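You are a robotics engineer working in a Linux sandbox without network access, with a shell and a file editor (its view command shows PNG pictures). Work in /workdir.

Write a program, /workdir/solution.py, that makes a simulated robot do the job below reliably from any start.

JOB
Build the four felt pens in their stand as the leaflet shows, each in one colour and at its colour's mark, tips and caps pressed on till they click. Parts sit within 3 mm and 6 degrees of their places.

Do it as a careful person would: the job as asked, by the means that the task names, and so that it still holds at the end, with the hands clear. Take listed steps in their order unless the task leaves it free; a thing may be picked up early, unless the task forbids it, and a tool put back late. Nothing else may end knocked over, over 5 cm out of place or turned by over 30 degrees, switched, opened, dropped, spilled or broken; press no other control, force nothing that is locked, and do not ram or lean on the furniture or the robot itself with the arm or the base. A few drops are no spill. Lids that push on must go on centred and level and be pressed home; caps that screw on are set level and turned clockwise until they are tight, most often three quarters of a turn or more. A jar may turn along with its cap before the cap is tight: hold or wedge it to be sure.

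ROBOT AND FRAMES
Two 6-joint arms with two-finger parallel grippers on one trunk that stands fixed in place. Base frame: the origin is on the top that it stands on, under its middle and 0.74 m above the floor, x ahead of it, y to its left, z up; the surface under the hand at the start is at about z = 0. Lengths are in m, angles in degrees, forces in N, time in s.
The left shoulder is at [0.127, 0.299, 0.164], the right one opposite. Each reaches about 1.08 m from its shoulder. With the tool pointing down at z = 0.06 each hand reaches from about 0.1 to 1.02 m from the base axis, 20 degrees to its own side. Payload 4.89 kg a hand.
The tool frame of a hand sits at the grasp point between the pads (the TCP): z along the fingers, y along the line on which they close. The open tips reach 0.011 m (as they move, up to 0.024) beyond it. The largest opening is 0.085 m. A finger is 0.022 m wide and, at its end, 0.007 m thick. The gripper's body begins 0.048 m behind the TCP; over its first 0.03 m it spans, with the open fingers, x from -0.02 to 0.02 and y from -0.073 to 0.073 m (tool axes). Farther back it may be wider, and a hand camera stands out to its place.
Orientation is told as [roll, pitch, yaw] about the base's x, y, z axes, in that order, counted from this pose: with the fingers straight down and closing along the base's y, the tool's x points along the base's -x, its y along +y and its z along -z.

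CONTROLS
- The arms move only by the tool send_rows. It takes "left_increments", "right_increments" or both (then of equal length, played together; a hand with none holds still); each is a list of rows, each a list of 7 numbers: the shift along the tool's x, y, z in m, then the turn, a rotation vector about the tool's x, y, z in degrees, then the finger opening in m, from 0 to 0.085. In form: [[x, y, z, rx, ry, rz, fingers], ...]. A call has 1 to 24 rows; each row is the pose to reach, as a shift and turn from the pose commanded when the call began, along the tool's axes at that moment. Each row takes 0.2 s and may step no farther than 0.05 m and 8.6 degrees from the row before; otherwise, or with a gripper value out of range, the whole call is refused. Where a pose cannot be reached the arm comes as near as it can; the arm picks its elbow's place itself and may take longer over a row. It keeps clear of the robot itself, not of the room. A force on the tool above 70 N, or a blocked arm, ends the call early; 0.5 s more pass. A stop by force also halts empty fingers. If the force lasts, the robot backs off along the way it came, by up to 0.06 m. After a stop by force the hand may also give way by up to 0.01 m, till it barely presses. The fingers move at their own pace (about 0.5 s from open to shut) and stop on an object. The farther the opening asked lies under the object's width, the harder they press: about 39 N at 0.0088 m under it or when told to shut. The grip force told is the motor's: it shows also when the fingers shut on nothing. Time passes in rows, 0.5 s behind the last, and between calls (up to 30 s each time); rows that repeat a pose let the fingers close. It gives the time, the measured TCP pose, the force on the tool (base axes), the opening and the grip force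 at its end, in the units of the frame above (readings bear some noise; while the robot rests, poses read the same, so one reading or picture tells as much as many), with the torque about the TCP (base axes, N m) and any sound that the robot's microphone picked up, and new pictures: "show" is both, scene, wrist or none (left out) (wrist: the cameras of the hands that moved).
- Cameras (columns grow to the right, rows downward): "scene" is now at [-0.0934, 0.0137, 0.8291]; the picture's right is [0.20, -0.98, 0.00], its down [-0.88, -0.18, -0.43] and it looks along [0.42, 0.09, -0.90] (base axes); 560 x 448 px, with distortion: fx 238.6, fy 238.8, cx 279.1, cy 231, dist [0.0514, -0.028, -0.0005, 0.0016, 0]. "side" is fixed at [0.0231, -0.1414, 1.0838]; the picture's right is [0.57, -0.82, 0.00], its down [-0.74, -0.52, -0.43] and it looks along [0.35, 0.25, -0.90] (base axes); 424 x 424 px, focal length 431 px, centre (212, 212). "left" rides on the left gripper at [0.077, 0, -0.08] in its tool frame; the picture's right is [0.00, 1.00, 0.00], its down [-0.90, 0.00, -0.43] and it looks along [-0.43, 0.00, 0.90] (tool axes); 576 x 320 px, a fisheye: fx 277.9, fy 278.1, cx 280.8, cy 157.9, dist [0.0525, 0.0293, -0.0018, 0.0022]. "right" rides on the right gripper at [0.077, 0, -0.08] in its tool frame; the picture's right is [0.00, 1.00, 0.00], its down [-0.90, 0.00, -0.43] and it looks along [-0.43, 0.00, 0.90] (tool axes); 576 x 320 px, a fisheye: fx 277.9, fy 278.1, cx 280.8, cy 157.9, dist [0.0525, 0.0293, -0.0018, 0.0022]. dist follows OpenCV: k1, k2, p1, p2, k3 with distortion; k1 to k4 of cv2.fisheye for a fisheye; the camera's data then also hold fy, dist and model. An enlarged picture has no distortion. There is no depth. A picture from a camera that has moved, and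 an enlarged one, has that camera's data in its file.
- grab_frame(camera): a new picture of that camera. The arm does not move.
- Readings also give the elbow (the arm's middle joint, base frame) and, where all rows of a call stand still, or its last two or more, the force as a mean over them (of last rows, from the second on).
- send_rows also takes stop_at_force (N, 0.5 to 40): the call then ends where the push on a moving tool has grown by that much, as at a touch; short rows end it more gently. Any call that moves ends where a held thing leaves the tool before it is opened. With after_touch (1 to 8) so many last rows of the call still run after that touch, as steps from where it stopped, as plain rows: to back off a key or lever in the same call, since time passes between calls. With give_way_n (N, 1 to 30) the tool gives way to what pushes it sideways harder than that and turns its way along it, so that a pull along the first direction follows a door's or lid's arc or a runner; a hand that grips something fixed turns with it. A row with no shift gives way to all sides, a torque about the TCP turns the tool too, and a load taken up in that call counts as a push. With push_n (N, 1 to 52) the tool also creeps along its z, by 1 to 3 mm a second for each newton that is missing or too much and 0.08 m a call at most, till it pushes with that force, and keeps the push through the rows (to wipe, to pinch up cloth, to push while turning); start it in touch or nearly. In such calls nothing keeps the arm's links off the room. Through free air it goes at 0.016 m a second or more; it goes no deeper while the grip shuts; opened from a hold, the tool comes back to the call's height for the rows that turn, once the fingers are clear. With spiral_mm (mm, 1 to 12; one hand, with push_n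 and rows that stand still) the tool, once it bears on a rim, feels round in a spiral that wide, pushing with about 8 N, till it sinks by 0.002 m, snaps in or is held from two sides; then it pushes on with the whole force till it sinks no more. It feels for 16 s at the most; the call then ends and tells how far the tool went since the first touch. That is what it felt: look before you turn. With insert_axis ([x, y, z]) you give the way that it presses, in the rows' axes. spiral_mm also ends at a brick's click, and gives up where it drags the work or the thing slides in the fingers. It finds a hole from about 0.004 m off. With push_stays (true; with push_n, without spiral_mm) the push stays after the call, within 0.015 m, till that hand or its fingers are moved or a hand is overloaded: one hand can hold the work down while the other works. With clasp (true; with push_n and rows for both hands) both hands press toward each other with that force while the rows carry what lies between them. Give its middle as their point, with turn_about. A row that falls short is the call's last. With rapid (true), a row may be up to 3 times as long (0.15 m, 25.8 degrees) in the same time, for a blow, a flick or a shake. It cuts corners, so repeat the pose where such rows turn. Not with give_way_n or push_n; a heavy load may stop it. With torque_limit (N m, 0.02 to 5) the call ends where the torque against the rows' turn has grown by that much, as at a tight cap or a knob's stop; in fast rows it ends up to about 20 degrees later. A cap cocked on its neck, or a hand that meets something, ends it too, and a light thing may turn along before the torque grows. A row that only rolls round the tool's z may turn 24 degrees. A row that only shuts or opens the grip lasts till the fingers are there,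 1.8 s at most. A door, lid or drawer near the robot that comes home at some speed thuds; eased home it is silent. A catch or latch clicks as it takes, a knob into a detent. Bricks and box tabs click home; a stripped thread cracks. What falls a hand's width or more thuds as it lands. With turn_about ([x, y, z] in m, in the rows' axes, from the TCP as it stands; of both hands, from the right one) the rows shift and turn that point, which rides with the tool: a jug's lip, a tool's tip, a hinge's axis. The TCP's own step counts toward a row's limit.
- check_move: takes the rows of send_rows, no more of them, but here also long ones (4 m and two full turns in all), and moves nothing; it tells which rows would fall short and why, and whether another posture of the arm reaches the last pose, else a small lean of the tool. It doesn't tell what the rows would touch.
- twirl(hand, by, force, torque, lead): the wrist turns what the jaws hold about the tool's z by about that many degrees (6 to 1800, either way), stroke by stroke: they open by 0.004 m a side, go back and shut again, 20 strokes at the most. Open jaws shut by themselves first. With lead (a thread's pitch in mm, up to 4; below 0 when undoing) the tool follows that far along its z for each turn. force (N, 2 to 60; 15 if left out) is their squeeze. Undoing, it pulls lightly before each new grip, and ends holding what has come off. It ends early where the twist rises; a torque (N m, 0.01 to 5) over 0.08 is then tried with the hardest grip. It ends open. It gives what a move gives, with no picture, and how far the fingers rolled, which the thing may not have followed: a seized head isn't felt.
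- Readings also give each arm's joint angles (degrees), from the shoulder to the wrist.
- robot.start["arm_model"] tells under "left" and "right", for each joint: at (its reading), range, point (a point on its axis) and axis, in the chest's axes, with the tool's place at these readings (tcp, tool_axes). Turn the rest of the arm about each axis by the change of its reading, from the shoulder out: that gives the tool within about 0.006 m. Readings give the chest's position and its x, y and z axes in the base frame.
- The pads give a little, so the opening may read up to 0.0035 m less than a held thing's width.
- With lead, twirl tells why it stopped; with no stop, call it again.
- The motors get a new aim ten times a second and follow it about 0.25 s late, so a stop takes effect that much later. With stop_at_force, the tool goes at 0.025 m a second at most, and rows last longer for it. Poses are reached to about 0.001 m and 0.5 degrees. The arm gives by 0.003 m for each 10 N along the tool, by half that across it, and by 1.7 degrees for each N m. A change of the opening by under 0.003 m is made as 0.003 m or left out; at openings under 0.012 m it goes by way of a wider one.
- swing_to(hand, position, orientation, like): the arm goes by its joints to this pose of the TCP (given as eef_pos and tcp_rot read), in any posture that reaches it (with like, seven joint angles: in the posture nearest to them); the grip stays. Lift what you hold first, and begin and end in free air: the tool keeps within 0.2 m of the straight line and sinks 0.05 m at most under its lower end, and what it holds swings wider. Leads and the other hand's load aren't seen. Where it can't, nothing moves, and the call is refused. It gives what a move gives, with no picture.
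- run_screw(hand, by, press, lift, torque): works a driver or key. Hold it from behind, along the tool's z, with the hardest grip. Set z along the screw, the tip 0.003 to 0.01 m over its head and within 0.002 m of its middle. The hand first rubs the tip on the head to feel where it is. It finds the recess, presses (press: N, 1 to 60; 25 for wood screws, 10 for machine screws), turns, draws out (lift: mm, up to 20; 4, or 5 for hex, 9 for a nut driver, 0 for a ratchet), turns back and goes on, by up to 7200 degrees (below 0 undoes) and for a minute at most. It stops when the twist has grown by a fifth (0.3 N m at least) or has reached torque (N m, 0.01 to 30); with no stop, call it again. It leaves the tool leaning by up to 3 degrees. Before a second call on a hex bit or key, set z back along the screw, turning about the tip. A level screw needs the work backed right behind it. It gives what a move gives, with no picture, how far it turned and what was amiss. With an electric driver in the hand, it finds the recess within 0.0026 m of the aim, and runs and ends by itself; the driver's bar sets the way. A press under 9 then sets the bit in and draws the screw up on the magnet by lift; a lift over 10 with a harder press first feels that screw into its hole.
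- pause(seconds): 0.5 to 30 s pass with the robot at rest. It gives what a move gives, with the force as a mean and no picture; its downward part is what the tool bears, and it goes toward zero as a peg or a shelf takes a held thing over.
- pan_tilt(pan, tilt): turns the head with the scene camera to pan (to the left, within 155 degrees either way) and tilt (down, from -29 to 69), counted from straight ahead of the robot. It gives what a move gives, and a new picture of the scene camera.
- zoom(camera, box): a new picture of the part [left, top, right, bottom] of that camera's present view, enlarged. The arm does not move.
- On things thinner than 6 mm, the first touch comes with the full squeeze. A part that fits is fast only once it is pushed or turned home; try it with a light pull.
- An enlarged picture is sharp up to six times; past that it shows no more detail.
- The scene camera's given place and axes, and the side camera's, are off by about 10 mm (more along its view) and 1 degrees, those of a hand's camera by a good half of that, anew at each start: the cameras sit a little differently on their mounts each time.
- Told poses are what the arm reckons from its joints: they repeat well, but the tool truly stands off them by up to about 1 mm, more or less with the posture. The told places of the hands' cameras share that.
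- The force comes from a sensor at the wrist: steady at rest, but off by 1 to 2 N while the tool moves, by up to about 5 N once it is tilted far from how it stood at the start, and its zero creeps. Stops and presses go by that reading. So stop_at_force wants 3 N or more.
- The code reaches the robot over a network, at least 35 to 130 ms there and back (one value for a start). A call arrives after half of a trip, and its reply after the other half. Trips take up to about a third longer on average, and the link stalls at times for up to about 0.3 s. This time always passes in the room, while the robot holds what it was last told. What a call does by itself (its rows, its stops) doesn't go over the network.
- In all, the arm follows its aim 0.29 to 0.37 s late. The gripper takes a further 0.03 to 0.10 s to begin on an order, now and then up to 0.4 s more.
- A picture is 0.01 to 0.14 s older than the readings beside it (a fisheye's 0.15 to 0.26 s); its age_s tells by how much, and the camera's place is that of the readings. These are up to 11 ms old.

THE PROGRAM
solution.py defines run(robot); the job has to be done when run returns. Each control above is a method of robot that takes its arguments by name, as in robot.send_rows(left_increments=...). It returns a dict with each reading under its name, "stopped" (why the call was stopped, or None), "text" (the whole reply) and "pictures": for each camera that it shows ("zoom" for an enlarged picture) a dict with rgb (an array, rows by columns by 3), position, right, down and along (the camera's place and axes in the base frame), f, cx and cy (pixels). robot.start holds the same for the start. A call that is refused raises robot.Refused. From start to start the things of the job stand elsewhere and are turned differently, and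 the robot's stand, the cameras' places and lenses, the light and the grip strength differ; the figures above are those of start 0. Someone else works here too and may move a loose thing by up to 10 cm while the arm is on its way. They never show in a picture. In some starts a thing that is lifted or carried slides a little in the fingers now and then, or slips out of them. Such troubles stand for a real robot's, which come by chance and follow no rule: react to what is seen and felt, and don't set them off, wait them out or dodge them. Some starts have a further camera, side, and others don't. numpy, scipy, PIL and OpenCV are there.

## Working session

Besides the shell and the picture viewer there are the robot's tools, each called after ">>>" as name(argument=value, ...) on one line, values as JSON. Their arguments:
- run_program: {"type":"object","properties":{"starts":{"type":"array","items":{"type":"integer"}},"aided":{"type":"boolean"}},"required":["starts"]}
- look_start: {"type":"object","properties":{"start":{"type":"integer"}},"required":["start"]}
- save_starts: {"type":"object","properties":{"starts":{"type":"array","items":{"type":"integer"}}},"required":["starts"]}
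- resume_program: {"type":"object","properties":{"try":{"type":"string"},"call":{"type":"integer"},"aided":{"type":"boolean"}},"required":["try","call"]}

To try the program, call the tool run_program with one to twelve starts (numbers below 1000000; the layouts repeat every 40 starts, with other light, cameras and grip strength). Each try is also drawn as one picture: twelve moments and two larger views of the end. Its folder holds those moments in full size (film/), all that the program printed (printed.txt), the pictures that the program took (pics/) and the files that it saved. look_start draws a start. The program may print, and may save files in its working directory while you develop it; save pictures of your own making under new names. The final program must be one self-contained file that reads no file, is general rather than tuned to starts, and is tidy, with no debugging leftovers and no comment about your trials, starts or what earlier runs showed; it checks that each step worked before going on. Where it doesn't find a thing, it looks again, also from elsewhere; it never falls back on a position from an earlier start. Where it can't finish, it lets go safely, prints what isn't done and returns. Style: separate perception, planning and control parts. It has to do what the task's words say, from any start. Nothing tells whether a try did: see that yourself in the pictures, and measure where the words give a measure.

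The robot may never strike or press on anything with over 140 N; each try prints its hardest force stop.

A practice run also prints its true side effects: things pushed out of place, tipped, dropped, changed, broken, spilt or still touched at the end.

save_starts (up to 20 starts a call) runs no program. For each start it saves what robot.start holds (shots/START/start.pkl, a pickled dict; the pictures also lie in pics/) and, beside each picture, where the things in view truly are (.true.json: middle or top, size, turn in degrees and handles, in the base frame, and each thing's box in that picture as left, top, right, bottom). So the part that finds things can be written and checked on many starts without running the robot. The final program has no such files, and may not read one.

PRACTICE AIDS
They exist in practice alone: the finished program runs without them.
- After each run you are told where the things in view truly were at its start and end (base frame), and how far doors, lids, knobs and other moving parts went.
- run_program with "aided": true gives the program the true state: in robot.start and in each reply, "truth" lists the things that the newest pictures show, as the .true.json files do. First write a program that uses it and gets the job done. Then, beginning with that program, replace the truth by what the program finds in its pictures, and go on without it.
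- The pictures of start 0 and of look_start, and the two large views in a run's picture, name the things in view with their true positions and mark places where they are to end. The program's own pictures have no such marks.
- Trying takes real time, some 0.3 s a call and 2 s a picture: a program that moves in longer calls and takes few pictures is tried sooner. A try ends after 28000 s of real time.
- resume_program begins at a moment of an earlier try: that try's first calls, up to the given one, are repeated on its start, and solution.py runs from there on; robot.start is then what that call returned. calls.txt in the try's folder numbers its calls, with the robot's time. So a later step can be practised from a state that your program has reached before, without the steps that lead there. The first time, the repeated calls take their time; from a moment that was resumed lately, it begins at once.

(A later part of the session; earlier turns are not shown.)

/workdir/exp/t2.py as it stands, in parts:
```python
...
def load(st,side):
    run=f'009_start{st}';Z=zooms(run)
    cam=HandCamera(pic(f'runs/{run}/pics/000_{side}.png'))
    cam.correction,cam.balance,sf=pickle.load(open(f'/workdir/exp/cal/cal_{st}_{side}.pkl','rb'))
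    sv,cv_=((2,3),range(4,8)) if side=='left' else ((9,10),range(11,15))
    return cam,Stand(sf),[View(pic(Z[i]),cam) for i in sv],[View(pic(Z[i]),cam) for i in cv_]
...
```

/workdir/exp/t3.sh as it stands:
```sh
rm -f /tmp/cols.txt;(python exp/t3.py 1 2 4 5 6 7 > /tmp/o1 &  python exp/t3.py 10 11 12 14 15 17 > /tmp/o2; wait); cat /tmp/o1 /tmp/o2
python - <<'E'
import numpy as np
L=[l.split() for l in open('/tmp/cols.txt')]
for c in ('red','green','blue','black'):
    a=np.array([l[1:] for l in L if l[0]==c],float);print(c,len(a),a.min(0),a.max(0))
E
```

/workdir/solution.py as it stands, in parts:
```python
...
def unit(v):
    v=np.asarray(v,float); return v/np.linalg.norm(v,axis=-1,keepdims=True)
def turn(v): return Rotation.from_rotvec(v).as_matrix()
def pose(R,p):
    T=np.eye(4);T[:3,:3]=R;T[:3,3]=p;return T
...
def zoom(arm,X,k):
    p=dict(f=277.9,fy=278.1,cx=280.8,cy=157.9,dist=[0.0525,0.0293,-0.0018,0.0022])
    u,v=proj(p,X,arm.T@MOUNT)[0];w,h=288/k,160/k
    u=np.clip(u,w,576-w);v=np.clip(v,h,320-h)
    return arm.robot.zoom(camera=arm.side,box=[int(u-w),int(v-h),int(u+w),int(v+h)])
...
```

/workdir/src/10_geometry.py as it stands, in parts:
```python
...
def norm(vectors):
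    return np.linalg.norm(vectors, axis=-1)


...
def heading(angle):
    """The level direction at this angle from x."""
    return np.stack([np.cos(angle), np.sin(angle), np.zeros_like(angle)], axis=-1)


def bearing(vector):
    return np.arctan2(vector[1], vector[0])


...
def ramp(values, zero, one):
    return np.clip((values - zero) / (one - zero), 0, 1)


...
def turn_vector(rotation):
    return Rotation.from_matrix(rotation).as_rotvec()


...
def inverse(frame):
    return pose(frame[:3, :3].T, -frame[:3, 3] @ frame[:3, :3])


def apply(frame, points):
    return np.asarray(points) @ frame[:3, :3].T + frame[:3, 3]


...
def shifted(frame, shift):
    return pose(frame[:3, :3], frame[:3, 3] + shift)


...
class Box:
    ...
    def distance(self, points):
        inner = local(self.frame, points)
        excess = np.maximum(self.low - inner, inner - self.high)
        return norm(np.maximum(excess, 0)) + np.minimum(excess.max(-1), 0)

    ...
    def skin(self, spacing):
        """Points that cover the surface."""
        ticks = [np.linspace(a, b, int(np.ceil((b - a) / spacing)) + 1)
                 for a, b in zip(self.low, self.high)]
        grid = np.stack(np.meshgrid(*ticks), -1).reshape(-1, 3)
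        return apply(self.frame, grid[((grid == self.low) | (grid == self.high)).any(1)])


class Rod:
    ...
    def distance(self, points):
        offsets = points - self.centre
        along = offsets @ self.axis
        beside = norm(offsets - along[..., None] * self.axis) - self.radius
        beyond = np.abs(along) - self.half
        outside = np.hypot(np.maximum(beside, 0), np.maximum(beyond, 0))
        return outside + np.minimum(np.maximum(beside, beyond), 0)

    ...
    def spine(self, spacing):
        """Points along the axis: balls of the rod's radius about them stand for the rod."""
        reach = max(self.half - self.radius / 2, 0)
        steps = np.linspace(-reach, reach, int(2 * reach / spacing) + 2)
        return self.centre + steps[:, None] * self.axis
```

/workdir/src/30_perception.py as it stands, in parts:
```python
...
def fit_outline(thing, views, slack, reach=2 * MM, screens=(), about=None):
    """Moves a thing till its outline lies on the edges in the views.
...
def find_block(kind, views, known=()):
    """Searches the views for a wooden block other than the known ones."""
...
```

View /tmp/a.png

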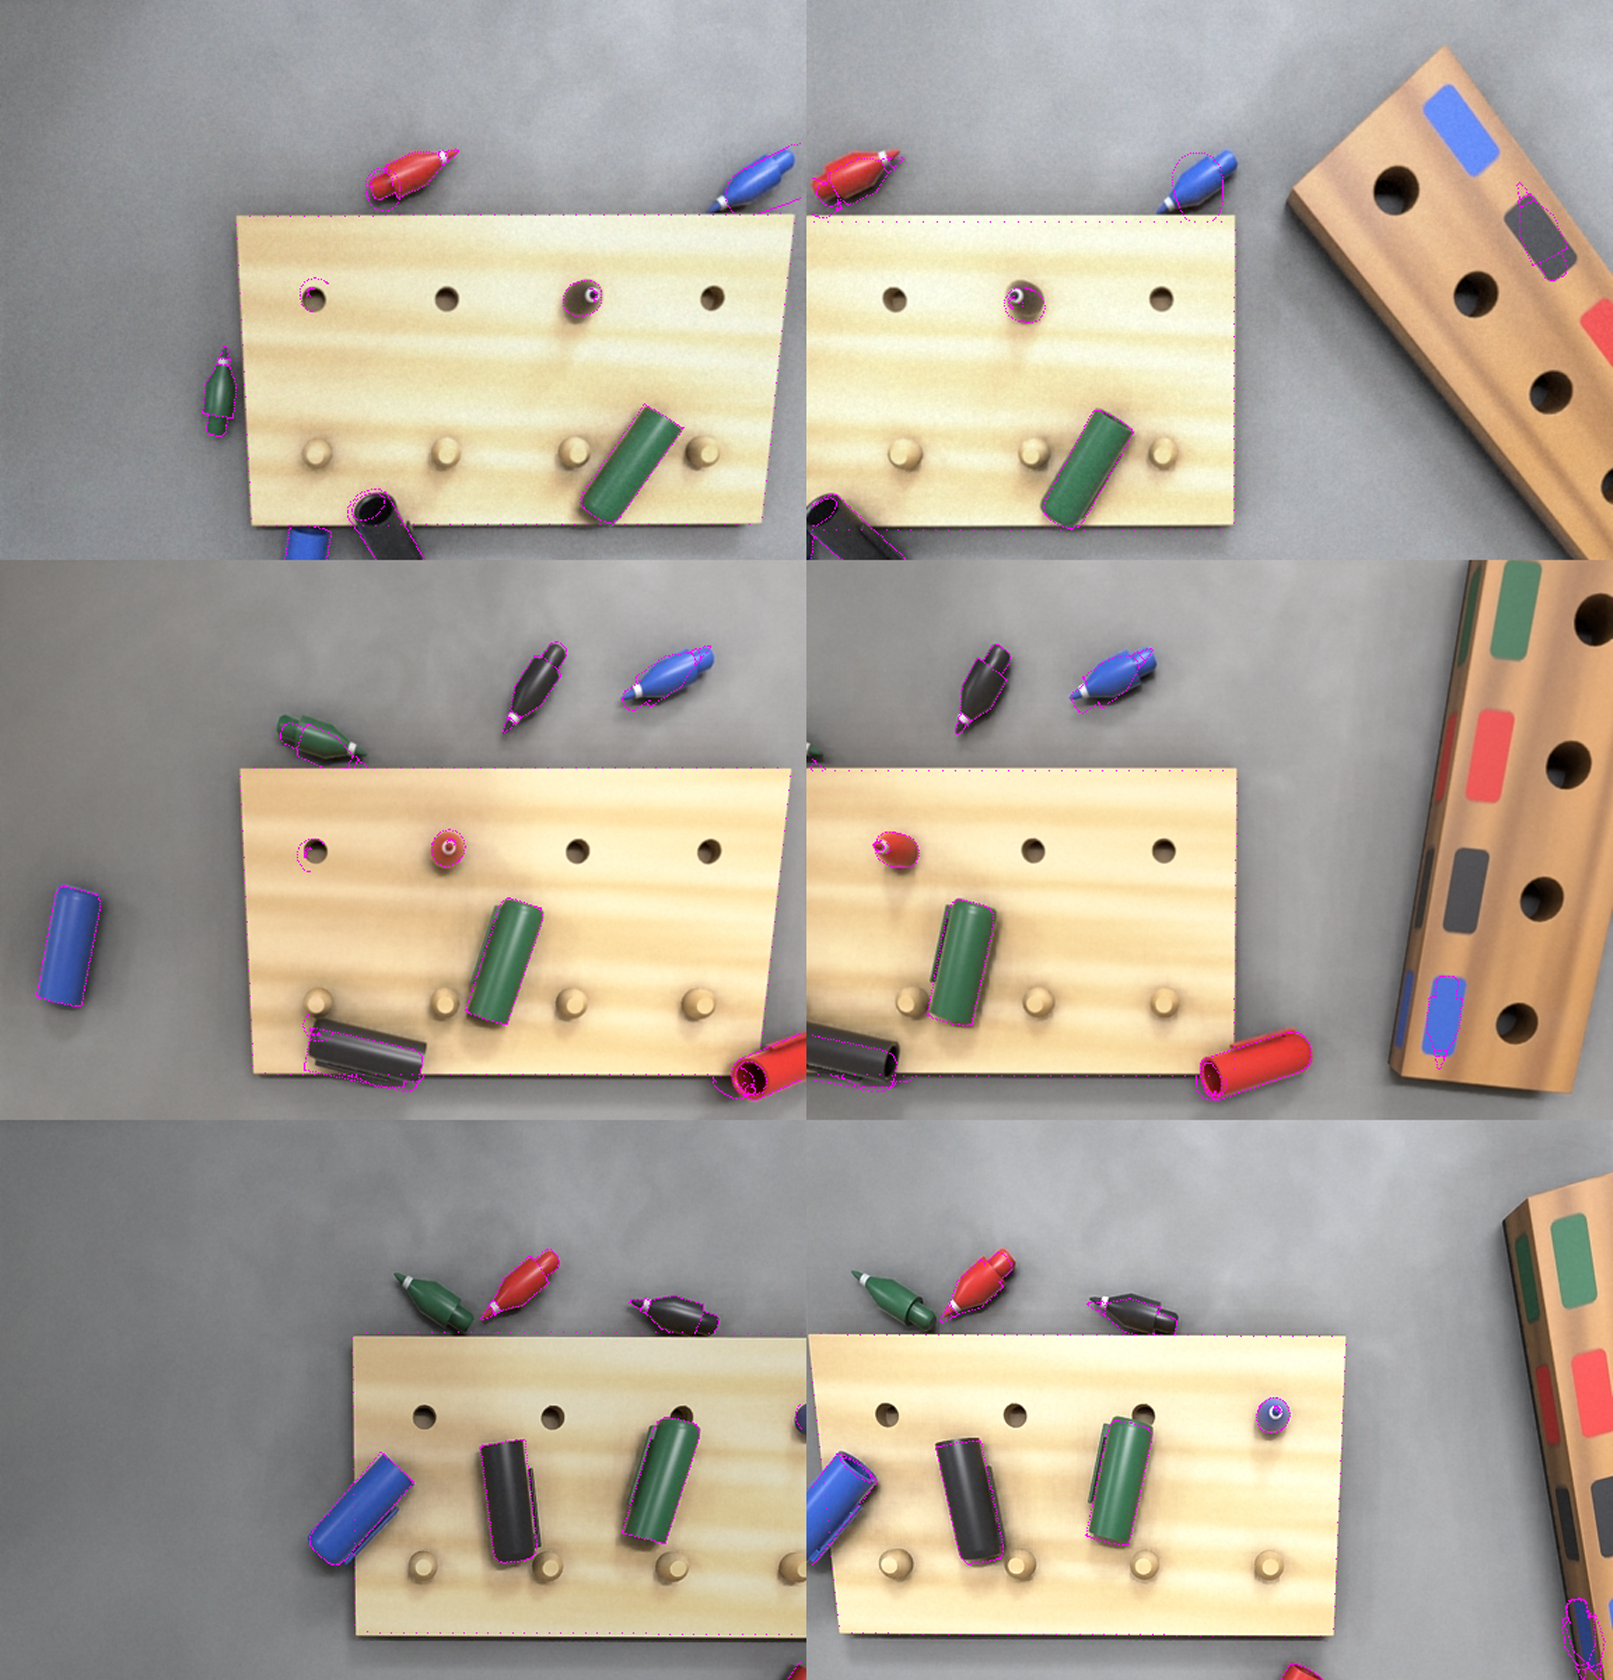

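```bash
cd /workdir && cat > exp/t5.py <<'EOF'
import sys;sys.path.insert(0,'/workdir');sys.path.insert(0,'/workdir/exp')
from t2 import *
np.set_printoptions(precision=2)
for st in (1,2,4,5,6,7,10,11,12,14,15,17):
    cam,stand,V,C=load(st,'right');b=find_block(Board,V,[stand])
    bs=[fit_outline(b,[v],(8,8,.1,.1,.1,4),5*MM) for v in V]
    d=(bs[1][0].middle-bs[0][0].middle)*1e3
    print(st,'d',d[:2],'yaw',[round(float(np.degrees(bearing(x.frame[:3,0])))-90,2) for x,_ in bs],[round(s,2) for _,s in bs],'roll implied',round(np.degrees(d[0]/150),2),'corr',np.degrees(turn_vector(cam.correction[:3,:3])),'told diff',np.degrees(turn_vector(V[1].told[:3,:3]@V[0].told[:3,:3].T)),V[0].picture['age_s'])
print({k:v for k,v in V[0].picture.items() if k!='rgb'})
EOF
python exp/t5.py
```

```text
1 d [ 0.12 -0.04] yaw [0.12, 0.12] [0.9, 0.91] roll implied 0.05 corr [ 0.26 -0.49  0.12] told diff [0.02 0.01 0.01] 0.245
2 d [ 0.26 -0.07] yaw [0.04, 0.16] [0.96, 0.95] roll implied 0.1 corr [ 0.18 -0.07  0.09] told diff [0.01 0.01 0.03] 0.186
4 d [-0.16  0.18] yaw [-0.08, -0.06] [0.95, 0.97] roll implied -0.06 corr [ 0.46 -0.08  0.23] told diff [ 0.05 -0.   -0.  ] 0.229
5 d [-1.66 -0.17] yaw [-0.53, -0.55] [0.97, 0.97] roll implied -0.64 corr [ 0.4  -0.27  0.05] told diff [ 0.04 -0.   -0.  ] 0.231
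6 d [0.44 0.4 ] yaw [0.16, 0.22] [0.92, 0.95] roll implied 0.17 corr [ 0.15  0.3  -0.01] told diff [ 0.32 -0.02  0.06] 0.198
7 d [0.07 0.07] yaw [-0.06, -0.03] [0.97, 1.0] roll implied 0.03 corr [ 0.55 -0.33  0.01] told diff [ 0.03 -0.01  0.01] 0.234
10 d [-2.55  0.22] yaw [-0.85, -0.93] [0.97, 0.7] roll implied -0.97 corr [ 0.04 -0.26  0.84] told diff [0.15 0.01 0.07] 0.2
11 d [-1.03 -0.01] yaw [-0.32, -0.35] [0.97, 0.91] roll implied -0.39 corr [-0.37 -0.36  0.15] told diff [ 0.01 -0.   -0.  ] 0.233
12 d [ 0.26 -0.07] yaw [0.04, 0.08] [1.0, 0.96] roll implied 0.1 corr [ 0.12  0.22 -0.13] told diff [ 0.01 -0.02  0.02] 0.175
14 d [ 1.   -0.33] yaw [0.35, 0.36] [0.85, 0.88] roll implied 0.38 corr [-0.6  -0.11 -0.03] told diff [0.02 0.02 0.  ] 0.205
15 d [-0.75 -0.38] yaw [-0.36, -0.36] [0.95, 1.0] roll implied -0.29 corr [ 0.33 -0.07 -0.16] told diff [-0.01  0.01 -0.  ] 0.249
17 d [ 1.52 -0.06] yaw [0.58, 0.55] [0.91, 1.0] roll implied 0.58 corr [ 0.27  0.37 -0.11] told diff [0.2  0.02 0.05] 0.24
{'position': [0.3103, -0.2995, 0.3798], 'right': [0.0007, 1.0, -0.0023], 'down': [0.9706, -0.0001, 0.2406], 'along': [0.2406, -0.0025, -0.9707], 'f': 577.6, 'cx': 287.3, 'cy': 439.2, 'age_s': 0.24}
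```

```bash
cd /workdir
grep -B12 -A3 -h "snap" runs/00[5-8]_start0/printed.txt | cut -c1-170 | head -40; echo; cut -c1-190 runs/007_start0/printed.txt | tail -32; grep -h -m3 "fall short" runs/*/printed.txt | cut -c1-420 | head -5
```

```text
press 107.2 67.1 [0.2773 0.096  0.1164] [-0.1  0.6  0.2] [ -0.1 -45.1  10.1] F [ 1.7 -1.3  2.3] w 0.0136 39.3 []
press 106.7 68.4 [0.2771 0.096  0.1159] [-0.3  0.6  0.7] [ -0.1 -45.1  10.1] F [ 1.5 -1.   2.9] w 0.0136 38.9 []
press 105.9 69.8 [0.277 0.096 0.115] [-0.4  0.6  0.8] [ -0.1 -45.2  10.1] F [ 1.7 -1.3  4.9] w 0.0136 39.0 []
press 105.4 71.2 [0.2768 0.096  0.1145] [-0.6  0.6  1.3] [ -0.1 -45.2  10.1] F [ 1.6 -1.3  5.9] w 0.0136 38.9 []
press 105.2 72.5 [0.277  0.0961 0.1143] [-0.4  0.7  2.1] [ -0.1 -45.3  10.1] F [ 1.5 -1.3  7.2] w 0.0136 38.3 []
press 104.9 73.8 [0.2767 0.0963 0.114 ] [-0.7  0.9  2.8] [  0.  -45.4  10. ] F [ 1.8 -1.6  8.7] w 0.0136 38.7 []
press 103.8 75.1 [0.2775 0.096  0.1129] [0.1 0.6 2.7] [  0.  -45.4  10. ] F [ 1.3 -1.4  8.8] w 0.0136 38.5 []
press 103.6 76.5 [0.277  0.0965 0.1126] [-0.4  1.1  3.4] [  0.1 -45.5   9.9] F [ 1.3 -1.1 10.5] w 0.0136 39.1 []
press 103.6 77.8 [0.277  0.0965 0.1126] [-0.4  1.1  4.4] [  0.1 -45.5   9.9] F [ 1.5 -1.2 10.4] w 0.0136 38.9 []
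press 102.9 79.1 [0.2766 0.0963 0.1119] [-0.8  0.9  4.7] [  0.2 -45.7   9.8] F [ 1.5 -1.2 12.5] w 0.0136 39.0 []
press 102.4 80.5 [0.2766 0.0958 0.1114] [-0.8  0.4  5.2] [  0.2 -45.7   9.8] F [ 1.4 -1.5 14.6] w 0.0136 38.9 []
press 102.4 81.8 [0.2773 0.0966 0.1113] [-0.1  1.2  6.1] [  0.2 -45.8   9.8] F [ 1.2 -2.3 14.7] w 0.0136 38.5 []
press 99.0 83.2 [0.277  0.0964 0.108 ] [-0.4  1.   3.8] [  0.1 -45.5   9.9] F [ 1.7 -1.   9.4] w 0.0136 38.8 ['heard: snap']
press 98.9 84.5 [0.2768 0.0966 0.1079] [-0.6  1.2  4.7] [  0.  -45.5  10. ] F [ 1.7 -1.6 10.8] w 0.0136 38.5 []
press 98.8 85.8 [0.2767 0.0959 0.1078] [-0.7  0.5  5.6] [  0.1 -45.6   9.9] F [ 1.9 -1.1 12.9] w 0.0136 38.7 []
press 98.7 87.2 [0.2771 0.0964 0.1077] [-0.3  1.   6.5] [  0.  -45.6   9.9] F [ 0.8 -2.  15.4] w 0.0136 38.2 []

{} 0.001 [[0.0, -0.2, -0.4], [-0.1, -0.3, -0.6], [-0.1, -0.2, -0.4], [-0.1, -0.5, -0.7]]
{} 0.01 [[0.0, -0.2, -0.3], [-0.1, -0.2, -0.5], [0.1, -0.2, -0.5], [-0.1, -0.3, -0.7]]
{'stop_at_force': 10} 0.001 [[-0.1, -0.2, -0.5], [-0.2, -0.1, -0.7], [-0.3, -0.2, -0.7], [-0.1, -0.1, -0.9]]
{'stop_at_force': 10} 0.01 [[-0.1, -0.2, -0.3], [0.0, -0.2, -0.4], [0.2, 0.0, -0.5], [-0.1, 0.0, -0.4]]
grip 133.1 [ 0.3717 -0.2937  0.0301] [ 1.3 -0.4  3.7] [-0.3 45.2 -5.7] F [ 3.1 -2.2 14.8] w 0.018 38.7 []
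ins 112.5 147.8 [0.2787 0.0963 0.1218] [0.2 0.  0. ] [ -0.2 -44.8  10.2] F [ 1.6 -1.2  1.7] w 0.018 38.9 ['stopped in row 16 (right ']
grip 162.7 [0.2962 0.0991 0.1401] [ 0.6 -0.2  0.1] [ 0.1  0.3 12.9] F [0.3 0.1 0.8] w 0.0184 39.1 []
touch 168.3 [0.2963 0.0992 0.1401] [ 0.7 -0.1  0. ] [ -0.3   0.1 -77.2] F [-0.1 -0.2  0.6] w 0.0184 38.7 ['stopped in row 4 (right h']
press 169.7 [0.2966 0.0992 0.1399] [ 1.  -0.1  1.8] [ -0.2   0.  -77.2] F [ 0.  -0.5  4.1] w 0.0184 39.3 []
press 171.0 [0.2972 0.0994 0.14  ] [1.6 0.1 3.9] [ -0.3   0.  -77.2] F [-0.6 -0.7  9. ] w 0.0184 38.5 []
press 172.3 [0.2967 0.0997 0.1399] [1.1 0.4 5.8] [  0.    0.  -77.2] F [-0.4 -1.4 13.6] w 0.0184 38.5 []
press 173.6 [0.2969 0.1001 0.1397] [1.3 0.8 7.6] [  0.    0.1 -77.2] F [-0.7 -0.2 15.6] w 0.0184 39.1 []
press 175.0 [0.297  0.1002 0.1396] [1.4 0.9 9.5] [  0.1   0.2 -77.2] F [-0.8 -0.6 20.1] w 0.0184 38.7 []
press 176.3 [0.2973 0.1008 0.1386] [ 1.7  1.5 10.5] [  0.1   0.4 -77.2] F [-1.1 -0.2 23. ] w 0.0184 38.4 []
press 177.6 [0.2971 0.1012 0.1365] [ 1.5  1.9 10.4] [  0.    0.4 -77.2] F [-1.4 -0.3 23.5] w 0.0184 38.6 []
press 178.9 [0.2973 0.1007 0.1347] [ 1.7  1.4 10.6] [ -0.1   0.4 -77.2] F [-1.9 -0.6 24. ] w 0.0184 38.6 []
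press 180.2 [0.2973 0.101  0.1331] [ 1.7  1.7 11. ] [ -0.1   0.4 -77.2] F [-2.1 -0.9 25.3] w 0.0184 38.5 []
press 181.6 [0.2969 0.1011 0.1317] [ 1.3  1.8 11.6] [ -0.2   0.4 -77.2] F [-2.3 -0.9 27.1] w 0.0184 39.0 []
press 182.9 [0.2968 0.1011 0.1303] [ 1.2  1.8 12.2] [ -0.2   0.5 -77.2] F [-2.1 -0.4 27.8] w 0.0184 38.6 []
press 184.2 [0.297  0.1009 0.1292] [ 1.4  1.6 13.1] [ -0.2   0.5 -77.2] F [-2.7 -0.7 29.5] w 0.0184 38.9 []
press 185.5 [0.2973 0.101  0.1274] [ 1.7  1.7 13.3] [ -0.3   0.5 -77.2] F [-3.6 -0.7 31. ] w 0.0184 38.8 []
press 186.8 [0.2973 0.101  0.1264] [ 1.7  1.7 14.3] [ -0.3   0.5 -77.2] F [-3.6 -1.2 32.9] w 0.0184 39.1 []
None
top 198.8 [ 0.1837 -0.0674  0.0368] [0.  0.2 0. ] [ -0.1   0.  -65.1] F [0.  0.2 0.5] w 0.0 28.7 ['stopped in row 12 (right ']
rolled 202.2 [ 0.1981 -0.0611  0.0363] [-0.1 -0.2  0.2] [ -0.1   0.  -65.1] F [-0.5  0.  -0.4] w 0.0 30.5 []
{'stopped': None, 'text': "right hand would fall short: row 1 (row 1: the arm would meet the robot's body; short by 0.008 m and 88.0 degrees; another posture of the arm reaches the last pose)", 'right hand would fall short': "row 1 (row 1: the arm would meet the robot's body; short by 0.008 m and 88.0 degrees; another posture of the arm reaches the last pose)", 'pictures': {}}
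```

```bash
cd /workdir && cat exp/e6.py | head -60; cut -c1-260 runs/008_start0/printed.txt | head -30
```

```text
def run(robot):
    L,R=Arm(robot,'left'),Arm(robot,'right')
    P=lambda x,z,yaw=0:pose(att(yaw),[x[0],x[1],z])
    g=np.array([-0.0058,0,0.0188])
    Q=lambda Rm,p:pose(Rm,np.array(p)-Rm@g)
    c=np.array([0.315-0.005,-0.219+0.0015,0.0255])
    R.go(P([0.33,-0.2],0.22));print(R.chain.ik(Q(att(162,-45),c)))
    R.go(P([0.33,-0.2],0.22,150))
    R.go(Q(att(162,-45),c+[0,0,0.06]),grip=0.03);R.line(Q(att(162,-45),c),0.004,stop_at_force=4)
    R.fingers(0.0);R.log('grip');R.line(Q(att(162,-45),c+[0,0,0.06]),0.02);R.go(P([0.33,-0.2],0.22,150));R.go(P([0.33,-0.2],0.22))
    H=np.array([0.2959,0.0993,0])
    R.go(Q(att(10,45),H+[0,0,0.2]));R.go(Q(att(10,45),H+[0,0,0.157]));zoom(R,H+[0,0,.09],1.8)
    R.line(Q(att(10,45),H+[0,0,0.11]),0.003,stop_at_force=3);R.log('ins %.1f'%((R.T@[*g,1])[2]*1e3));zoom(L,H+[0,0,.1],7)
    z=(R.T@[*g,1])[2]
    R.line(Q(att(10,45),H+[0,0,max(z,0.123)]),0.003,hold=1)
    R.fingers(0.034);zoom(L,H+[0,0,.1],7)
    R.line(Q(att(10,45),H+[0,0,0.2]))
    R.go(P(H,0.19,13),grip=0);R.line(P(H,0.15,13),0.003,stop_at_force=3);R.log('touch')
    for k in range(14):
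        R.line(P(H,R.cmd[2,3]-0.002,13),0.002,hold=1);R.log('press')
        if R.get('force')[2]>40 or 'heard' in R.r:break
    print(R.r.get('heard'))
    R.line(P(H,0.22,13));zoom(L,H+[0,0,.1],7)
    X=np.array([0.182,-0.064,0]);d=np.array([-np.cos(np.radians(25)),-np.sin(np.radians(25)),0]);a=np.array([np.cos(np.radians(115)),np.sin(np.radians(115)),0])
    X=X-a*0.004-d*0.004
    R.go(P(X,0.22,25),grip=0);R.line(P(X,0.045,25));R.line(P(X,0.03,25),0.001,stop_at_force=3);R.log('top')
    z=R.cmd[2,3]-0.002
    R.line(P(X,z,25));R.log('down');R.line(P(X-d*0.02,z,25),0.002,hold=1);R.log('rolled');R.line(P(X-d*0.02,0.1,25));zoom(R,X,3)
[  43.34739568   20.13821816    0.          160.19253029  205.93553801
  128.34316198 -127.69996332]
STOP None
grip 117.6 [ 0.3008 -0.2148  0.081 ] [0. 0. 0.] [1.000e-01 4.510e+01 1.619e+02] F [ 1.8 -0.9  1.2] w 0.0 31.4 []
ins 117.0 139.3 [0.2782 0.0959 0.1263] [-0.6 -0.4  0. ] [  0.3 -44.8   9.8] F [ 0.7 -1.2  0.7] w 0.0 30.6 ['stopped in row 16 (right ']
touch 150.4 [0.2962 0.0991 0.15  ] [ 0.3 -0.2  0. ] [ 0.2  0.1 13. ] F [ 0.2 -0.2  0.2] w 0.0 31.1 []
press 151.7 [0.2961 0.099  0.1479] [ 0.2 -0.3 -0.1] [ 0.1  0.1 13. ] F [ 0.4 -0.1  0.1] w 0.0 31.9 []
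press 153.1 [0.2962 0.099  0.1464] [ 0.3 -0.3  0.4] [ 0.1  0.1 13. ] F [ 0.5 -0.2  0.3] w 0.0 30.9 []
press 154.4 [0.2964 0.0989 0.1451] [ 0.5 -0.4  1.1] [ 0.2  0.1 13. ] F [ 0.5 -0.4  2.9] w 0.0 31.2 []
press 155.7 [0.2967 0.0992 0.1448] [ 0.8 -0.1  2.8] [ 0.2  0.  13. ] F [ 0.8 -0.4  6.8] w 0.0 29.0 []
press 157.0 [0.2963 0.0998 0.1447] [0.4 0.5 4.7] [ 0.3 -0.1 13. ] F [ 0.5 -0.3 10.8] w 0.0 28.8 []
press 158.4 [0.297  0.0998 0.1445] [1.1 0.5 6.5] [ 0.3 -0.2 13. ] F [ 0.5 -0.2 13. ] w 0.0 29.2 []
press 159.7 [0.2973 0.1003 0.1443] [1.4 1.  8.3] [ 0.4 -0.3 13. ] F [ 0.4 -0.1 17.1] w 0.0 28.7 []
press 161.0 [0.2975 0.1009 0.1442] [ 1.6  1.6 10.2] [ 0.5 -0.4 13. ] F [ 0.5 -0.1 21.6] w 0.0 29.2 []
press 162.4 [0.2981 0.1014 0.1441] [ 2.2  2.1 12.1] [ 0.5 -0.5 13. ] F [ 0.7 -0.3 25.3] w 0.0 29.2 []
press 163.8 [0.2986 0.1012 0.1439] [ 2.7  1.9 13.9] [ 0.6 -0.6 13. ] F [ 0.8  0.  29.9] w 0.0 28.6 []
press 165.1 [0.2979 0.1017 0.1438] [ 2.   2.4 15.8] [ 0.7 -0.7 13. ] F [ 0.5  0.  35.3] w 0.0 29.4 []
press 166.4 [0.2986 0.1019 0.1437] [ 2.7  2.6 17.7] [ 0.7 -0.7 13. ] F [ 0.9 -0.1 35.9] w 0.0 29.3 []
press 167.7 [0.2986 0.1023 0.1436] [ 2.7  3.  19.6] [ 0.8 -0.8 13. ] F [ 0.9 -0.3 41.2] w 0.0 28.5 []
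None
top 177.1 [ 0.1874 -0.0658  0.0371] [0.1 0.1 0. ] [ 0.   0.1 24.9] F [-0.2 -0.1  1.1] w 0.0 28.9 ['stopped in row 11 (right ']
down 178.0 [ 0.1878 -0.0656  0.037 ] [0.5 0.3 1.9] [ 0.   0.  24.9] F [ 0.6 -0.5  5.9] w 0.0 28.7 []
rolled 181.1 [ 0.2052 -0.0577  0.0354] [-0.2 -0.2  0.3] [ 0.   0.1 24.9] F [-0.7 -0.1  0.3] w 0.0 31.5 []
```

```bash
cd /workdir && cat > src/25_robot.py <<'EOF'
# ======================================================================================
# Model of the robot
# ======================================================================================

FINGERS_DOWN = np.diag([-1.0, 1.0, -1.0])
WIDE_OPEN = 85 * MM
PAD_HALF_WIDTH = 11 * MM
CAMERA_PLACE = np.array([77, 0, -80]) * MM
CAMERA_GAZE = 12 * DEG  # from the tool's z to the middle of what the fingers leave in view
FIXTURES = [Box(np.eye(4), [-0.15, -0.06, 0], [-0.01, 0.06, 1]),  # the head's mast
            Box(np.eye(4), [0.74, -2, 0], [1, 2, 1])]  # the wall behind the table


def fingertip(opening):
    """How far the fingers reach beyond the TCP."""
    return (24.2 - 13 * ramp(opening, 12 * MM, WIDE_OPEN) ** 2.2) * MM


def finger_boxes(frame, opening):
    """The pads and their backs, then the links behind them."""
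    inner, tip = opening / 2 / MM, fingertip(opening) / MM
    sections = [(11, inner, inner + 7, tip, -14), (11, inner + 7, inner + 13.5, tip - 6.5, -14),
                (14, inner + 2, inner + 22, -4, -14), (18, inner, inner + 32, -14, -32),
                (20, 0, min(inner + 45, 75), -32, -48)]
    return [Box(frame, np.array([-x, sign * near, front]) * MM, np.array([x, sign * far, back]) * MM)
            for x, near, far, front, back in sections for sign in (-1, 1)]


@lru_cache(maxsize=None)
def hand_skin(opening):
    """Points on the hand in the tool's frame, each with the room it needs around it."""
    fingers = finger_boxes(np.eye(4), opening)
    body = [Box(np.eye(4), np.array(low) * MM, np.array(high) * MM) for low, high in (
        ([-20, -73, -100], [20, 73, -48]), ([-56, -25, -120], [-30, 25, -82]),
        ([65, -22, -117], [100, 22, -82]), ([30, -22, -120], [65, 22, -100]))]
    groups = [(box.skin(spacing * MM), room * MM)
              for boxes, spacing, room in ((fingers[:4], 3.7, 0), (fingers[4:], 9, 3), (body, 13, 6))
              for box in boxes]
    groups.append((Rod(-0.1 * UP, -0.2 * UP, 0.038).spine(0.02), 0.045))
    return (np.vstack([points for points, _ in groups]),
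            np.concatenate([np.full(len(points), room) for points, room in groups]))


class Posture:
    """How an arm stands, by six numbers that change as smoothly as its joints do.

    They are: the azimuth of the arm's plane, the wrist's reach in it, the TCP's height, the
    tool's pitch in that plane, its splay out of it and its roll.
    """

    UPPER_ARM, FOREARM, WRIST_LINK, HAND, OFFSET = 0.425, 0.392, 0.1, 0.242, 0.134

    def __init__(self, base, values):
        self.base, self.values = base, values
        azimuth, self.reach, height, self.pitch, self.splay, self.roll = values
        self.out, across = heading(azimuth), heading(azimuth + np.pi / 2)
        self.inward = -np.sign(base[1]) * across
        self.link = np.cos(self.pitch) * self.out + np.sin(self.pitch) * UP
        z = np.cos(self.splay) * np.cross(across, self.link) + np.sin(self.splay) * across
        x = -turn(self.roll * z) @ self.link
        self.wrist = base + self.reach * self.out + self.OFFSET * self.inward
        self.wrist[2] = height - self.HAND * z[2]
        self.frame = pose(np.c_[x, np.cross(z, x), z], self.wrist + self.HAND * z)
        self.cuff = self.wrist - self.WRIST_LINK * self.link - self.OFFSET * self.inward
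        self.span = norm(self.cuff - base)

    @classmethod
    def holding(cls, base, frame):
        x, z = frame[:3, 0], frame[:3, 2]
        wrist = frame[:3, 3] - cls.HAND * z - base
        reach = np.sqrt(max(norm(wrist[:2]) ** 2 - cls.OFFSET ** 2, 0))
        azimuth = bearing(wrist) + np.sign(base[1]) * np.arctan2(cls.OFFSET, reach)
        across = heading(azimuth + np.pi / 2)
        link = unit(np.cross(z, across))
        return cls(base, np.array([azimuth, reach, frame[2, 3],
                                   np.arctan2(z @ heading(azimuth), -z[2]), np.arcsin(z @ across),
                                   np.arctan2(np.cross(x, link) @ z, -x @ link)]))

    @cached_property
    def upper_rods(self):
        """The column, shoulder, upper arm and forearm."""
        line = unit(self.cuff - self.base)
        along = (self.UPPER_ARM ** 2 - self.FOREARM ** 2 + self.span ** 2) / (2 * self.span)
        above = np.cross(line, np.cross(UP, self.out))
        elbow = self.base + along * line + np.sqrt(max(self.UPPER_ARM ** 2 - along ** 2, 0)) * above
        beside = self.OFFSET * self.inward
        return [Rod(self.base * [1, 1, 0], self.base + 0.06 * UP, 0.075),
                Rod(self.base, self.base + 0.2 * self.inward, 0.06),
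                Rod(self.base + beside, elbow + beside, 0.05), Rod(elbow, self.cuff, 0.04)]

    @cached_property
    def wrist_rods(self):
        return [Rod(self.cuff - 0.055 * self.inward, self.cuff + self.OFFSET * self.inward, 0.04),
                Rod(self.wrist - 0.155 * self.link, self.wrist, 0.04),
                Rod(*apply(self.frame, [-0.3 * UP, -0.1 * UP]), 0.04)]

    @cached_property
    def wrist_points(self):
        return np.vstack([rod.spine(0.025) for rod in self.wrist_rods])

    @cached_property
    def ease(self):
        """How far the arm is from its limits and from touching itself, roughly in m."""
        points, rooms = (values[::-5] for values in hand_skin(WIDE_OPEN))
        hand = apply(self.frame, points)
        return min(self.span - 0.135, 0.8 - self.span, self.reach - 0.08,
                   0.2 * (171 * DEG - abs(self.roll)), 0.2 * (65 * DEG - abs(self.splay)),
                   *((rod.distance(hand) - rooms).min() for rod in self.upper_rods),
                   *(rod.distance(self.wrist_points).min() - 0.045 for rod in self.upper_rods[:3]))


EOF
cat > src/40_planning.py <<'EOF'
# ======================================================================================
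# Planning
# ======================================================================================

ROW_SHIFT, ROW_TURN = 0.045, 8 * DEG  # the most that one row of a move may do


def eased(frame_at, row_shift=ROW_SHIFT):
    """Rows along a path, given as a function from 0 to 1, that start and end gently."""
    count = 1
    while True:
        shares = np.linspace(0, 1, count + 1)
        frames = [frame_at(share) for share in shares - 0.09 * np.sin(2 * np.pi * shares)]
        excess = max(max(norm(b[:3, 3] - a[:3, 3]) / row_shift,
                         norm(turn_vector(b[:3, :3] @ a[:3, :3].T)) / ROW_TURN)
                     for a, b in zip(frames, frames[1:]))
        if excess <= 1:
            return frames[1:]
        count = int(count * excess) + 1


def sweep(base, start, goal):
    """Rows from one tool frame to another along which the joints turn steadily."""
    first, last = (Posture.holding(base, frame).values for frame in (start, goal))
    return eased(lambda share: Posture(base, first + share * (last - first)).frame)


EOF
cat > exp/e8.py <<'EOF'
import pickle
def run(robot):
    rng=np.random.default_rng(int(robot.start['left_eef_pos'][0]*1e4))
    def frame(r,s): return pose(Rotation.from_euler('xyz',r[s+'_tcp_rot'],degrees=True).as_matrix()@FINGERS_DOWN,r[s+'_eef_pos'])
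    def rows(a,fs,w): return [[*map(float,(inverse(a)@f)[:3,3]),*map(float,turn_vector((inverse(a)@f)[:3,:3])/DEG),w] for f in fs]
    aim={};base={}
    print({k:(v if k not in('pictures','text','arm_model') else '') for k,v in robot.start.items()})
    for s,y in (('left',.44),('right',-.44)):
        base[s]=np.array(robot.start['arm_model'][s]['point'][0])+robot.start['chest position']
        a=frame(robot.start,s);u=a.copy();u[2,3]=.35
        fs=sweep(base[s],a,u)+sweep(base[s],u,pose(FINGERS_DOWN,[.4,y,.35]))
        while fs:
            robot.send_rows(**{s+'_increments':rows(a,fs[:20],.03)});a=fs[:20][-1];fs=fs[20:]
        aim[s]=a
    out=[];s='right'
    while len(out)<260:
        tilt=rng.choice([0,20,45,45,55])*DEG
        R=turn(rng.uniform(-np.pi,np.pi)*UP)@turn([0,tilt*rng.choice([1,1,-1]),0])@FINGERS_DOWN
        g=pose(R,[rng.uniform(.1,.4),rng.uniform(-.55,.25),rng.choice([.025,.04,.1,.13])])
        P=Posture.holding(base[s],g)
        if not -0.035<P.ease<0.05 or abs(P.roll)>150*DEG or P.reach<0.02: continue
        u=g.copy();u[2,3]=.35
        fs=sweep(base[s],aim[s],u);fs=[fs[int(i)] for i in np.linspace(0,len(fs)-1,10)]+[shifted(g,k*(.35-g[2,3])*UP) for k in (.75,.5,.25,0)]
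        try: t=robot.check_move(**{s+'_increments':rows(aim[s],fs,.03)})['text']
        except robot.Refused as e: t='REFUSED '+str(e)
        out.append((g,t))
    pickle.dump((base,out),open('reach.pkl','wb'))
    print(list(robot.zoom(camera='left',box=[100,100,200,200])))
EOF
cat src/*.py exp/e8.py > solution.py; python -c "
from dev import *
print(len(hand_skin(.02)[0]))
b=np.array([.06,-.42,.164]);g=pose(turn([.3,.4,1])@FINGERS_DOWN,[.3,-.1,.1]);t=time.time();P=Posture.holding(b,g);print(np.abs(P.frame-g).max(),P.ease,time.time()-t)
P=Posture.holding(b,pose(FINGERS_DOWN,[0.4742, -0.0235, 0.3462]));print(np.degrees(P.values),(P.upper_rods[3].centre-P.upper_rods[3].half*P.upper_rods[3].axis)*1e3)"
```

```text
1631
1.6653345369377348e-16 0.11313900963854485 0.0013747215270996094
[30.2 31.9 19.8  0.   0.  30.2] [ 116.6 -387.   583.9]
```

>>> run_program(starts=[0,1,2])

```text
start 0: the program ran to its end; ended at 20 s after 263 calls; force stops 0; side effects: none; picture: runs/010_start0/film.png
truly, at the start (base frame, m): pen stand middle [0.282, 0.122, 0.015], turned -77.0 degrees; felt pen barrel middle [0.343, 0.342, 0.048], turned -88.0 degrees; ink core middle [0.277, 0.395, 0.039], turned -88.0 degrees; felt pen barrel middle [0.338, 0.454, 0.048], turned -88.0 degrees; ink core middle [0.282, 0.283, 0.039], turned -88.0 degrees; felt pen barrel middle [0.346, 0.286, 0.048], turned -88.0 degrees; ink core middle [0.274, 0.451, 0.039], turned -88.0 degrees; felt pen barrel middle [0.341, 0.398, 0.048], turned -88.0 degrees; ink core middle [0.279, 0.339, 0.039], turned -88.0 degrees; felt pen tip middle [0.226, -0.283, 0.007], turned -79.0 degrees; felt pen cap middle [0.376, -0.11, 0.025], turned 20.0 degrees; felt pen tip middle [0.197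, -0.196, 0.007], turned 169.0 degrees; felt pen cap middle [0.338, -0.048, 0.025], turned -97.0 degrees; felt pen tip middle [0.201, -0.162, 0.007], turned 19.0 degrees; felt pen cap middle [0.315, -0.219, 0.025], turned -108.0 degrees; felt pen tip middle [0.182, -0.064, 0.007], turned 115.0 degrees
truly, at the end (base frame, m): pen stand middle [0.282, 0.122, 0.015], turned -77.0 degrees; felt pen barrel middle [0.343, 0.342, 0.048], turned -88.0 degrees; ink core middle [0.277, 0.395, 0.039], turned -88.0 degrees; felt pen barrel middle [0.338, 0.454, 0.048], turned -88.0 degrees; ink core middle [0.282, 0.283, 0.039], turned -88.0 degrees; felt pen barrel middle [0.346, 0.286, 0.048], turned -88.0 degrees; ink core middle [0.274, 0.451, 0.039], turned -88.0 degrees; felt pen barrel middle [0.341, 0.398, 0.048], turned -88.0 degrees; ink core middle [0.279, 0.339, 0.039], turned -88.0 degrees; felt pen tip middle [0.226, -0.283, 0.007], turned -79.0 degrees; felt pen cap middle [0.376, -0.11, 0.025], turned 20.0 degrees; felt pen tip middle [0.197, -0.196, 0.007], turned 169.0 degrees; felt pen cap middle [0.338, -0.048, 0.025], turned -97.0 degrees; felt pen tip middle [0.201, -0.162, 0.007], turned 19.0 degrees; felt pen cap middle [0.315, -0.219, 0.025], turned -108.0 degrees; felt pen tip middle [0.182, -0.064, 0.007], turned 115.0 degrees
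{'stopped': None, 'text': '', 't': 0.0, 'left_eef_pos': [0.5553, 0.5406, 0.3194], 'left_tcp_rot': [0.0, 0.0, 0.0], 'left_force': [0.0, 0.0, 0.0], 'left_torque': [0.0, 0.0, 0.0], 'left_grip_width': 0.0853, 'left_grasp_force': 0.1, 'left_joint angles': [-28.9, 0.1, 0.0, 93.9, 94.0, 90.0, -28.9], 'left_elbow': [0.064, 0.4139, 0.5891], 'right_eef_pos': [0.4742, -0.0235, 0.3462], 'right_tcp_rot': [0.0, 0.0, 0.0], 'right_force': [0.0, 0.0, 0.0], 'right_torque': [0.0, 0.0, 0.0], 'right_grip_width': 0.0853, 'right_grasp_force': 0.1, 'right_joint angles': [30.2, 8.9, 0.0, 80.5, 89.4, 90.0, 30.2], 'right_elbow': [0.1128, -0.381, 0.5841], 'chest position': [-0.0, -0.0, 0.1639], 'chest axes': [[1.0, 0.0, 0.0], [0.0, 1.0, 0.0], [0.0, 0.0, 1.0]], 'head pan, tilt': [11.6, 64.3], 'pictures': '', 'arm_model': ''}
['stopped', 'text', '4.63 times; it has an f, cx and cy of its own', 'pictures']

start 1: the program ran to its end; ended at 21 s after 263 calls; force stops 0; side effects: none; picture: runs/010_start1/film.png
truly, at the start (base frame, m): pen stand middle [0.296, -0.016, 0.015], turned 143.0 degrees; felt pen barrel middle [0.333, 0.233, 0.048], turned -102.0 degrees; ink core middle [0.282, 0.302, 0.039], turned -102.0 degrees; felt pen barrel middle [0.356, 0.343, 0.048], turned -102.0 degrees; ink core middle [0.258, 0.192, 0.039], turned -102.0 degrees; felt pen barrel middle [0.321, 0.179, 0.048], turned -102.0 degrees; ink core middle [0.294, 0.356, 0.039], turned -102.0 degrees; felt pen barrel middle [0.344, 0.288, 0.048], turned -102.0 degrees; ink core middle [0.27, 0.247, 0.039], turned -102.0 degrees; felt pen tip middle [0.208, -0.327, 0.007], turned 123.0 degrees; felt pen cap middle [0.345, -0.207, 0.025], turned 69.0 degrees; felt pen tip middle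 [0.283, -0.283, 0.027], turned -90.0 degrees; felt pen cap middle [0.335, -0.15, 0.025], turned -76.0 degrees; felt pen tip middle [0.187, -0.231, 0.007], turned 65.0 degrees; felt pen cap middle [0.368, -0.26, 0.025], turned 163.0 degrees; felt pen tip middle [0.283, -0.171, 0.027], turned -90.0 degrees
truly, at the end (base frame, m): pen stand middle [0.296, -0.016, 0.015], turned 143.0 degrees; felt pen barrel middle [0.333, 0.233, 0.048], turned -102.0 degrees; ink core middle [0.282, 0.302, 0.039], turned -102.0 degrees; felt pen barrel middle [0.356, 0.343, 0.048], turned -102.0 degrees; ink core middle [0.258, 0.192, 0.039], turned -102.0 degrees; felt pen barrel middle [0.321, 0.179, 0.048], turned -102.0 degrees; ink core middle [0.294, 0.356, 0.039], turned -102.0 degrees; felt pen barrel middle [0.344, 0.288, 0.048], turned -102.0 degrees; ink core middle [0.27, 0.247, 0.039], turned -102.0 degrees; felt pen tip middle [0.208, -0.327, 0.007], turned 123.0 degrees; felt pen cap middle [0.345, -0.207, 0.025], turned 69.0 degrees; felt pen tip middle [0.283, -0.283, 0.027], turned -90.0 degrees; felt pen cap middle [0.335, -0.15, 0.025], turned -76.0 degrees; felt pen tip middle [0.187, -0.231, 0.007], turned 65.0 degrees; felt pen cap middle [0.368, -0.26, 0.025], turned 163.0 degrees; felt pen tip middle [0.283, -0.171, 0.027], turned -90.0 degrees
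{'stopped': None, 'text': '', 't': 0.0, 'left_eef_pos': [0.5333, 0.1734, 0.3309], 'left_tcp_rot': [0.0, 0.0, -0.1], 'left_force': [0.0, 0.0, 0.0], 'left_torque': [0.0, 0.0, 0.0], 'left_grip_width': 0.0851, 'left_grasp_force': 0.2, 'left_joint angles': [12.9, 3.3, 0.0, 88.9, 92.3, 90.0, 12.9], 'left_elbow': [0.0831, 0.4079, 0.588], 'right_eef_pos': [0.6426, -0.2656, 0.2909], 'right_tcp_rot': [0.0, 0.0, 0.0], 'right_force': [0.0, 0.0, 0.0], 'right_torque': [0.0, 0.0, 0.0], 'right_grip_width': 0.0851, 'right_grasp_force': 0.1, 'right_joint angles': [2.0, 13.4, 0.0, 83.2, 96.6, 90.0, 2.0], 'right_elbow': [0.1579, -0.41, 0.578], 'chest position': [0.0001, -0.0, 0.1641], 'chest axes': [[1.0, 0.0, 0.0], [0.0, 1.0, 0.0], [0.0, 0.0, 1.0]], 'head pan, tilt': [-4.2, 64.8], 'pictures': '', 'arm_model': ''}
['stopped', 'text', '4.63 times; it has an f, cx and cy of its own', 'pictures']

start 2: the program ran to its end; ended at 20 s after 263 calls; force stops 0; side effects: none; picture: runs/010_start2/film.png
truly, at the start (base frame, m): pen stand middle [0.337, 0.179, 0.015], turned 9.0 degrees; felt pen barrel middle [0.339, 0.359, 0.048], turned -93.0 degrees; ink core middle [0.278, 0.419, 0.039], turned -93.0 degrees; felt pen barrel middle [0.345, 0.471, 0.048], turned -93.0 degrees; ink core middle [0.272, 0.307, 0.039], turned -93.0 degrees; felt pen barrel middle [0.336, 0.303, 0.048], turned -93.0 degrees; ink core middle [0.281, 0.475, 0.039], turned -93.0 degrees; felt pen barrel middle [0.342, 0.415, 0.048], turned -93.0 degrees; ink core middle [0.275, 0.363, 0.039], turned -93.0 degrees; felt pen tip middle [0.208, -0.247, 0.007], turned -59.0 degrees; felt pen cap middle [0.332, -0.133, 0.025], turned 15.0 degrees; felt pen tip middle [0.205, -0.164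, 0.007], turned 157.0 degrees; felt pen cap middle [0.328, -0.069, 0.025], turned -31.0 degrees; felt pen tip middle [0.215, -0.106, 0.007], turned -25.0 degrees; felt pen cap middle [0.348, -0.183, 0.041], turned 0.0 degrees; felt pen tip middle [0.201, -0.066, 0.007], turned 74.0 degrees
truly, at the end (base frame, m): pen stand middle [0.337, 0.179, 0.015], turned 9.0 degrees; felt pen barrel middle [0.339, 0.359, 0.048], turned -93.0 degrees; ink core middle [0.278, 0.419, 0.039], turned -93.0 degrees; felt pen barrel middle [0.345, 0.471, 0.048], turned -93.0 degrees; ink core middle [0.272, 0.307, 0.039], turned -93.0 degrees; felt pen barrel middle [0.336, 0.303, 0.048], turned -93.0 degrees; ink core middle [0.281, 0.475, 0.039], turned -93.0 degrees; felt pen barrel middle [0.342, 0.415, 0.048], turned -93.0 degrees; ink core middle [0.275, 0.363, 0.039], turned -93.0 degrees; felt pen tip middle [0.208, -0.247, 0.007], turned -59.0 degrees; felt pen cap middle [0.332, -0.133, 0.025], turned 15.0 degrees; felt pen tip middle [0.205, -0.164, 0.007], turned 157.0 degrees; felt pen cap middle [0.328, -0.069, 0.025], turned -31.0 degrees; felt pen tip middle [0.215, -0.106, 0.007], turned -25.0 degrees; felt pen cap middle [0.348, -0.183, 0.041], turned 0.0 degrees; felt pen tip middle [0.201, -0.066, 0.007], turned 74.0 degrees
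{'stopped': None, 'text': '', 't': 0.0, 'left_eef_pos': [0.5675, 0.5562, 0.2737], 'left_tcp_rot': [-0.1, 0.0, 0.0], 'left_force': [0.0, 0.0, 0.0], 'left_torque': [0.0, 0.0, 0.0], 'left_grip_width': 0.0852, 'left_grasp_force': 0.1, 'left_joint angles': [-29.8, 3.1, 0.0, 97.5, 100.6, 90.0, -29.8], 'left_elbow': [0.0841, 0.4249, 0.5881], 'right_eef_pos': [0.3875, 0.0209, 0.3379], 'right_tcp_rot': [0.0, 0.0, 0.0], 'right_force': [0.0, 0.0, 0.0], 'right_torque': [0.0, 0.0, 0.0], 'right_grip_width': 0.0852, 'right_grasp_force': 0.1, 'right_joint angles': [39.2, 5.5, 0.0, 85.6, 91.0, 90.0, 39.2], 'right_elbow': [0.0872, -0.3891, 0.5872], 'chest position': [0.0002, 0.0, 0.1638], 'chest axes': [[1.0, 0.0, 0.0], [0.0, 1.0, 0.0], [0.0, 0.0, 1.0]], 'head pan, tilt': [11.7, 64.2], 'pictures': '', 'arm_model': ''}
['stopped', 'text', '4.63 times; it has an f, cx and cy of its own', 'pictures']
```

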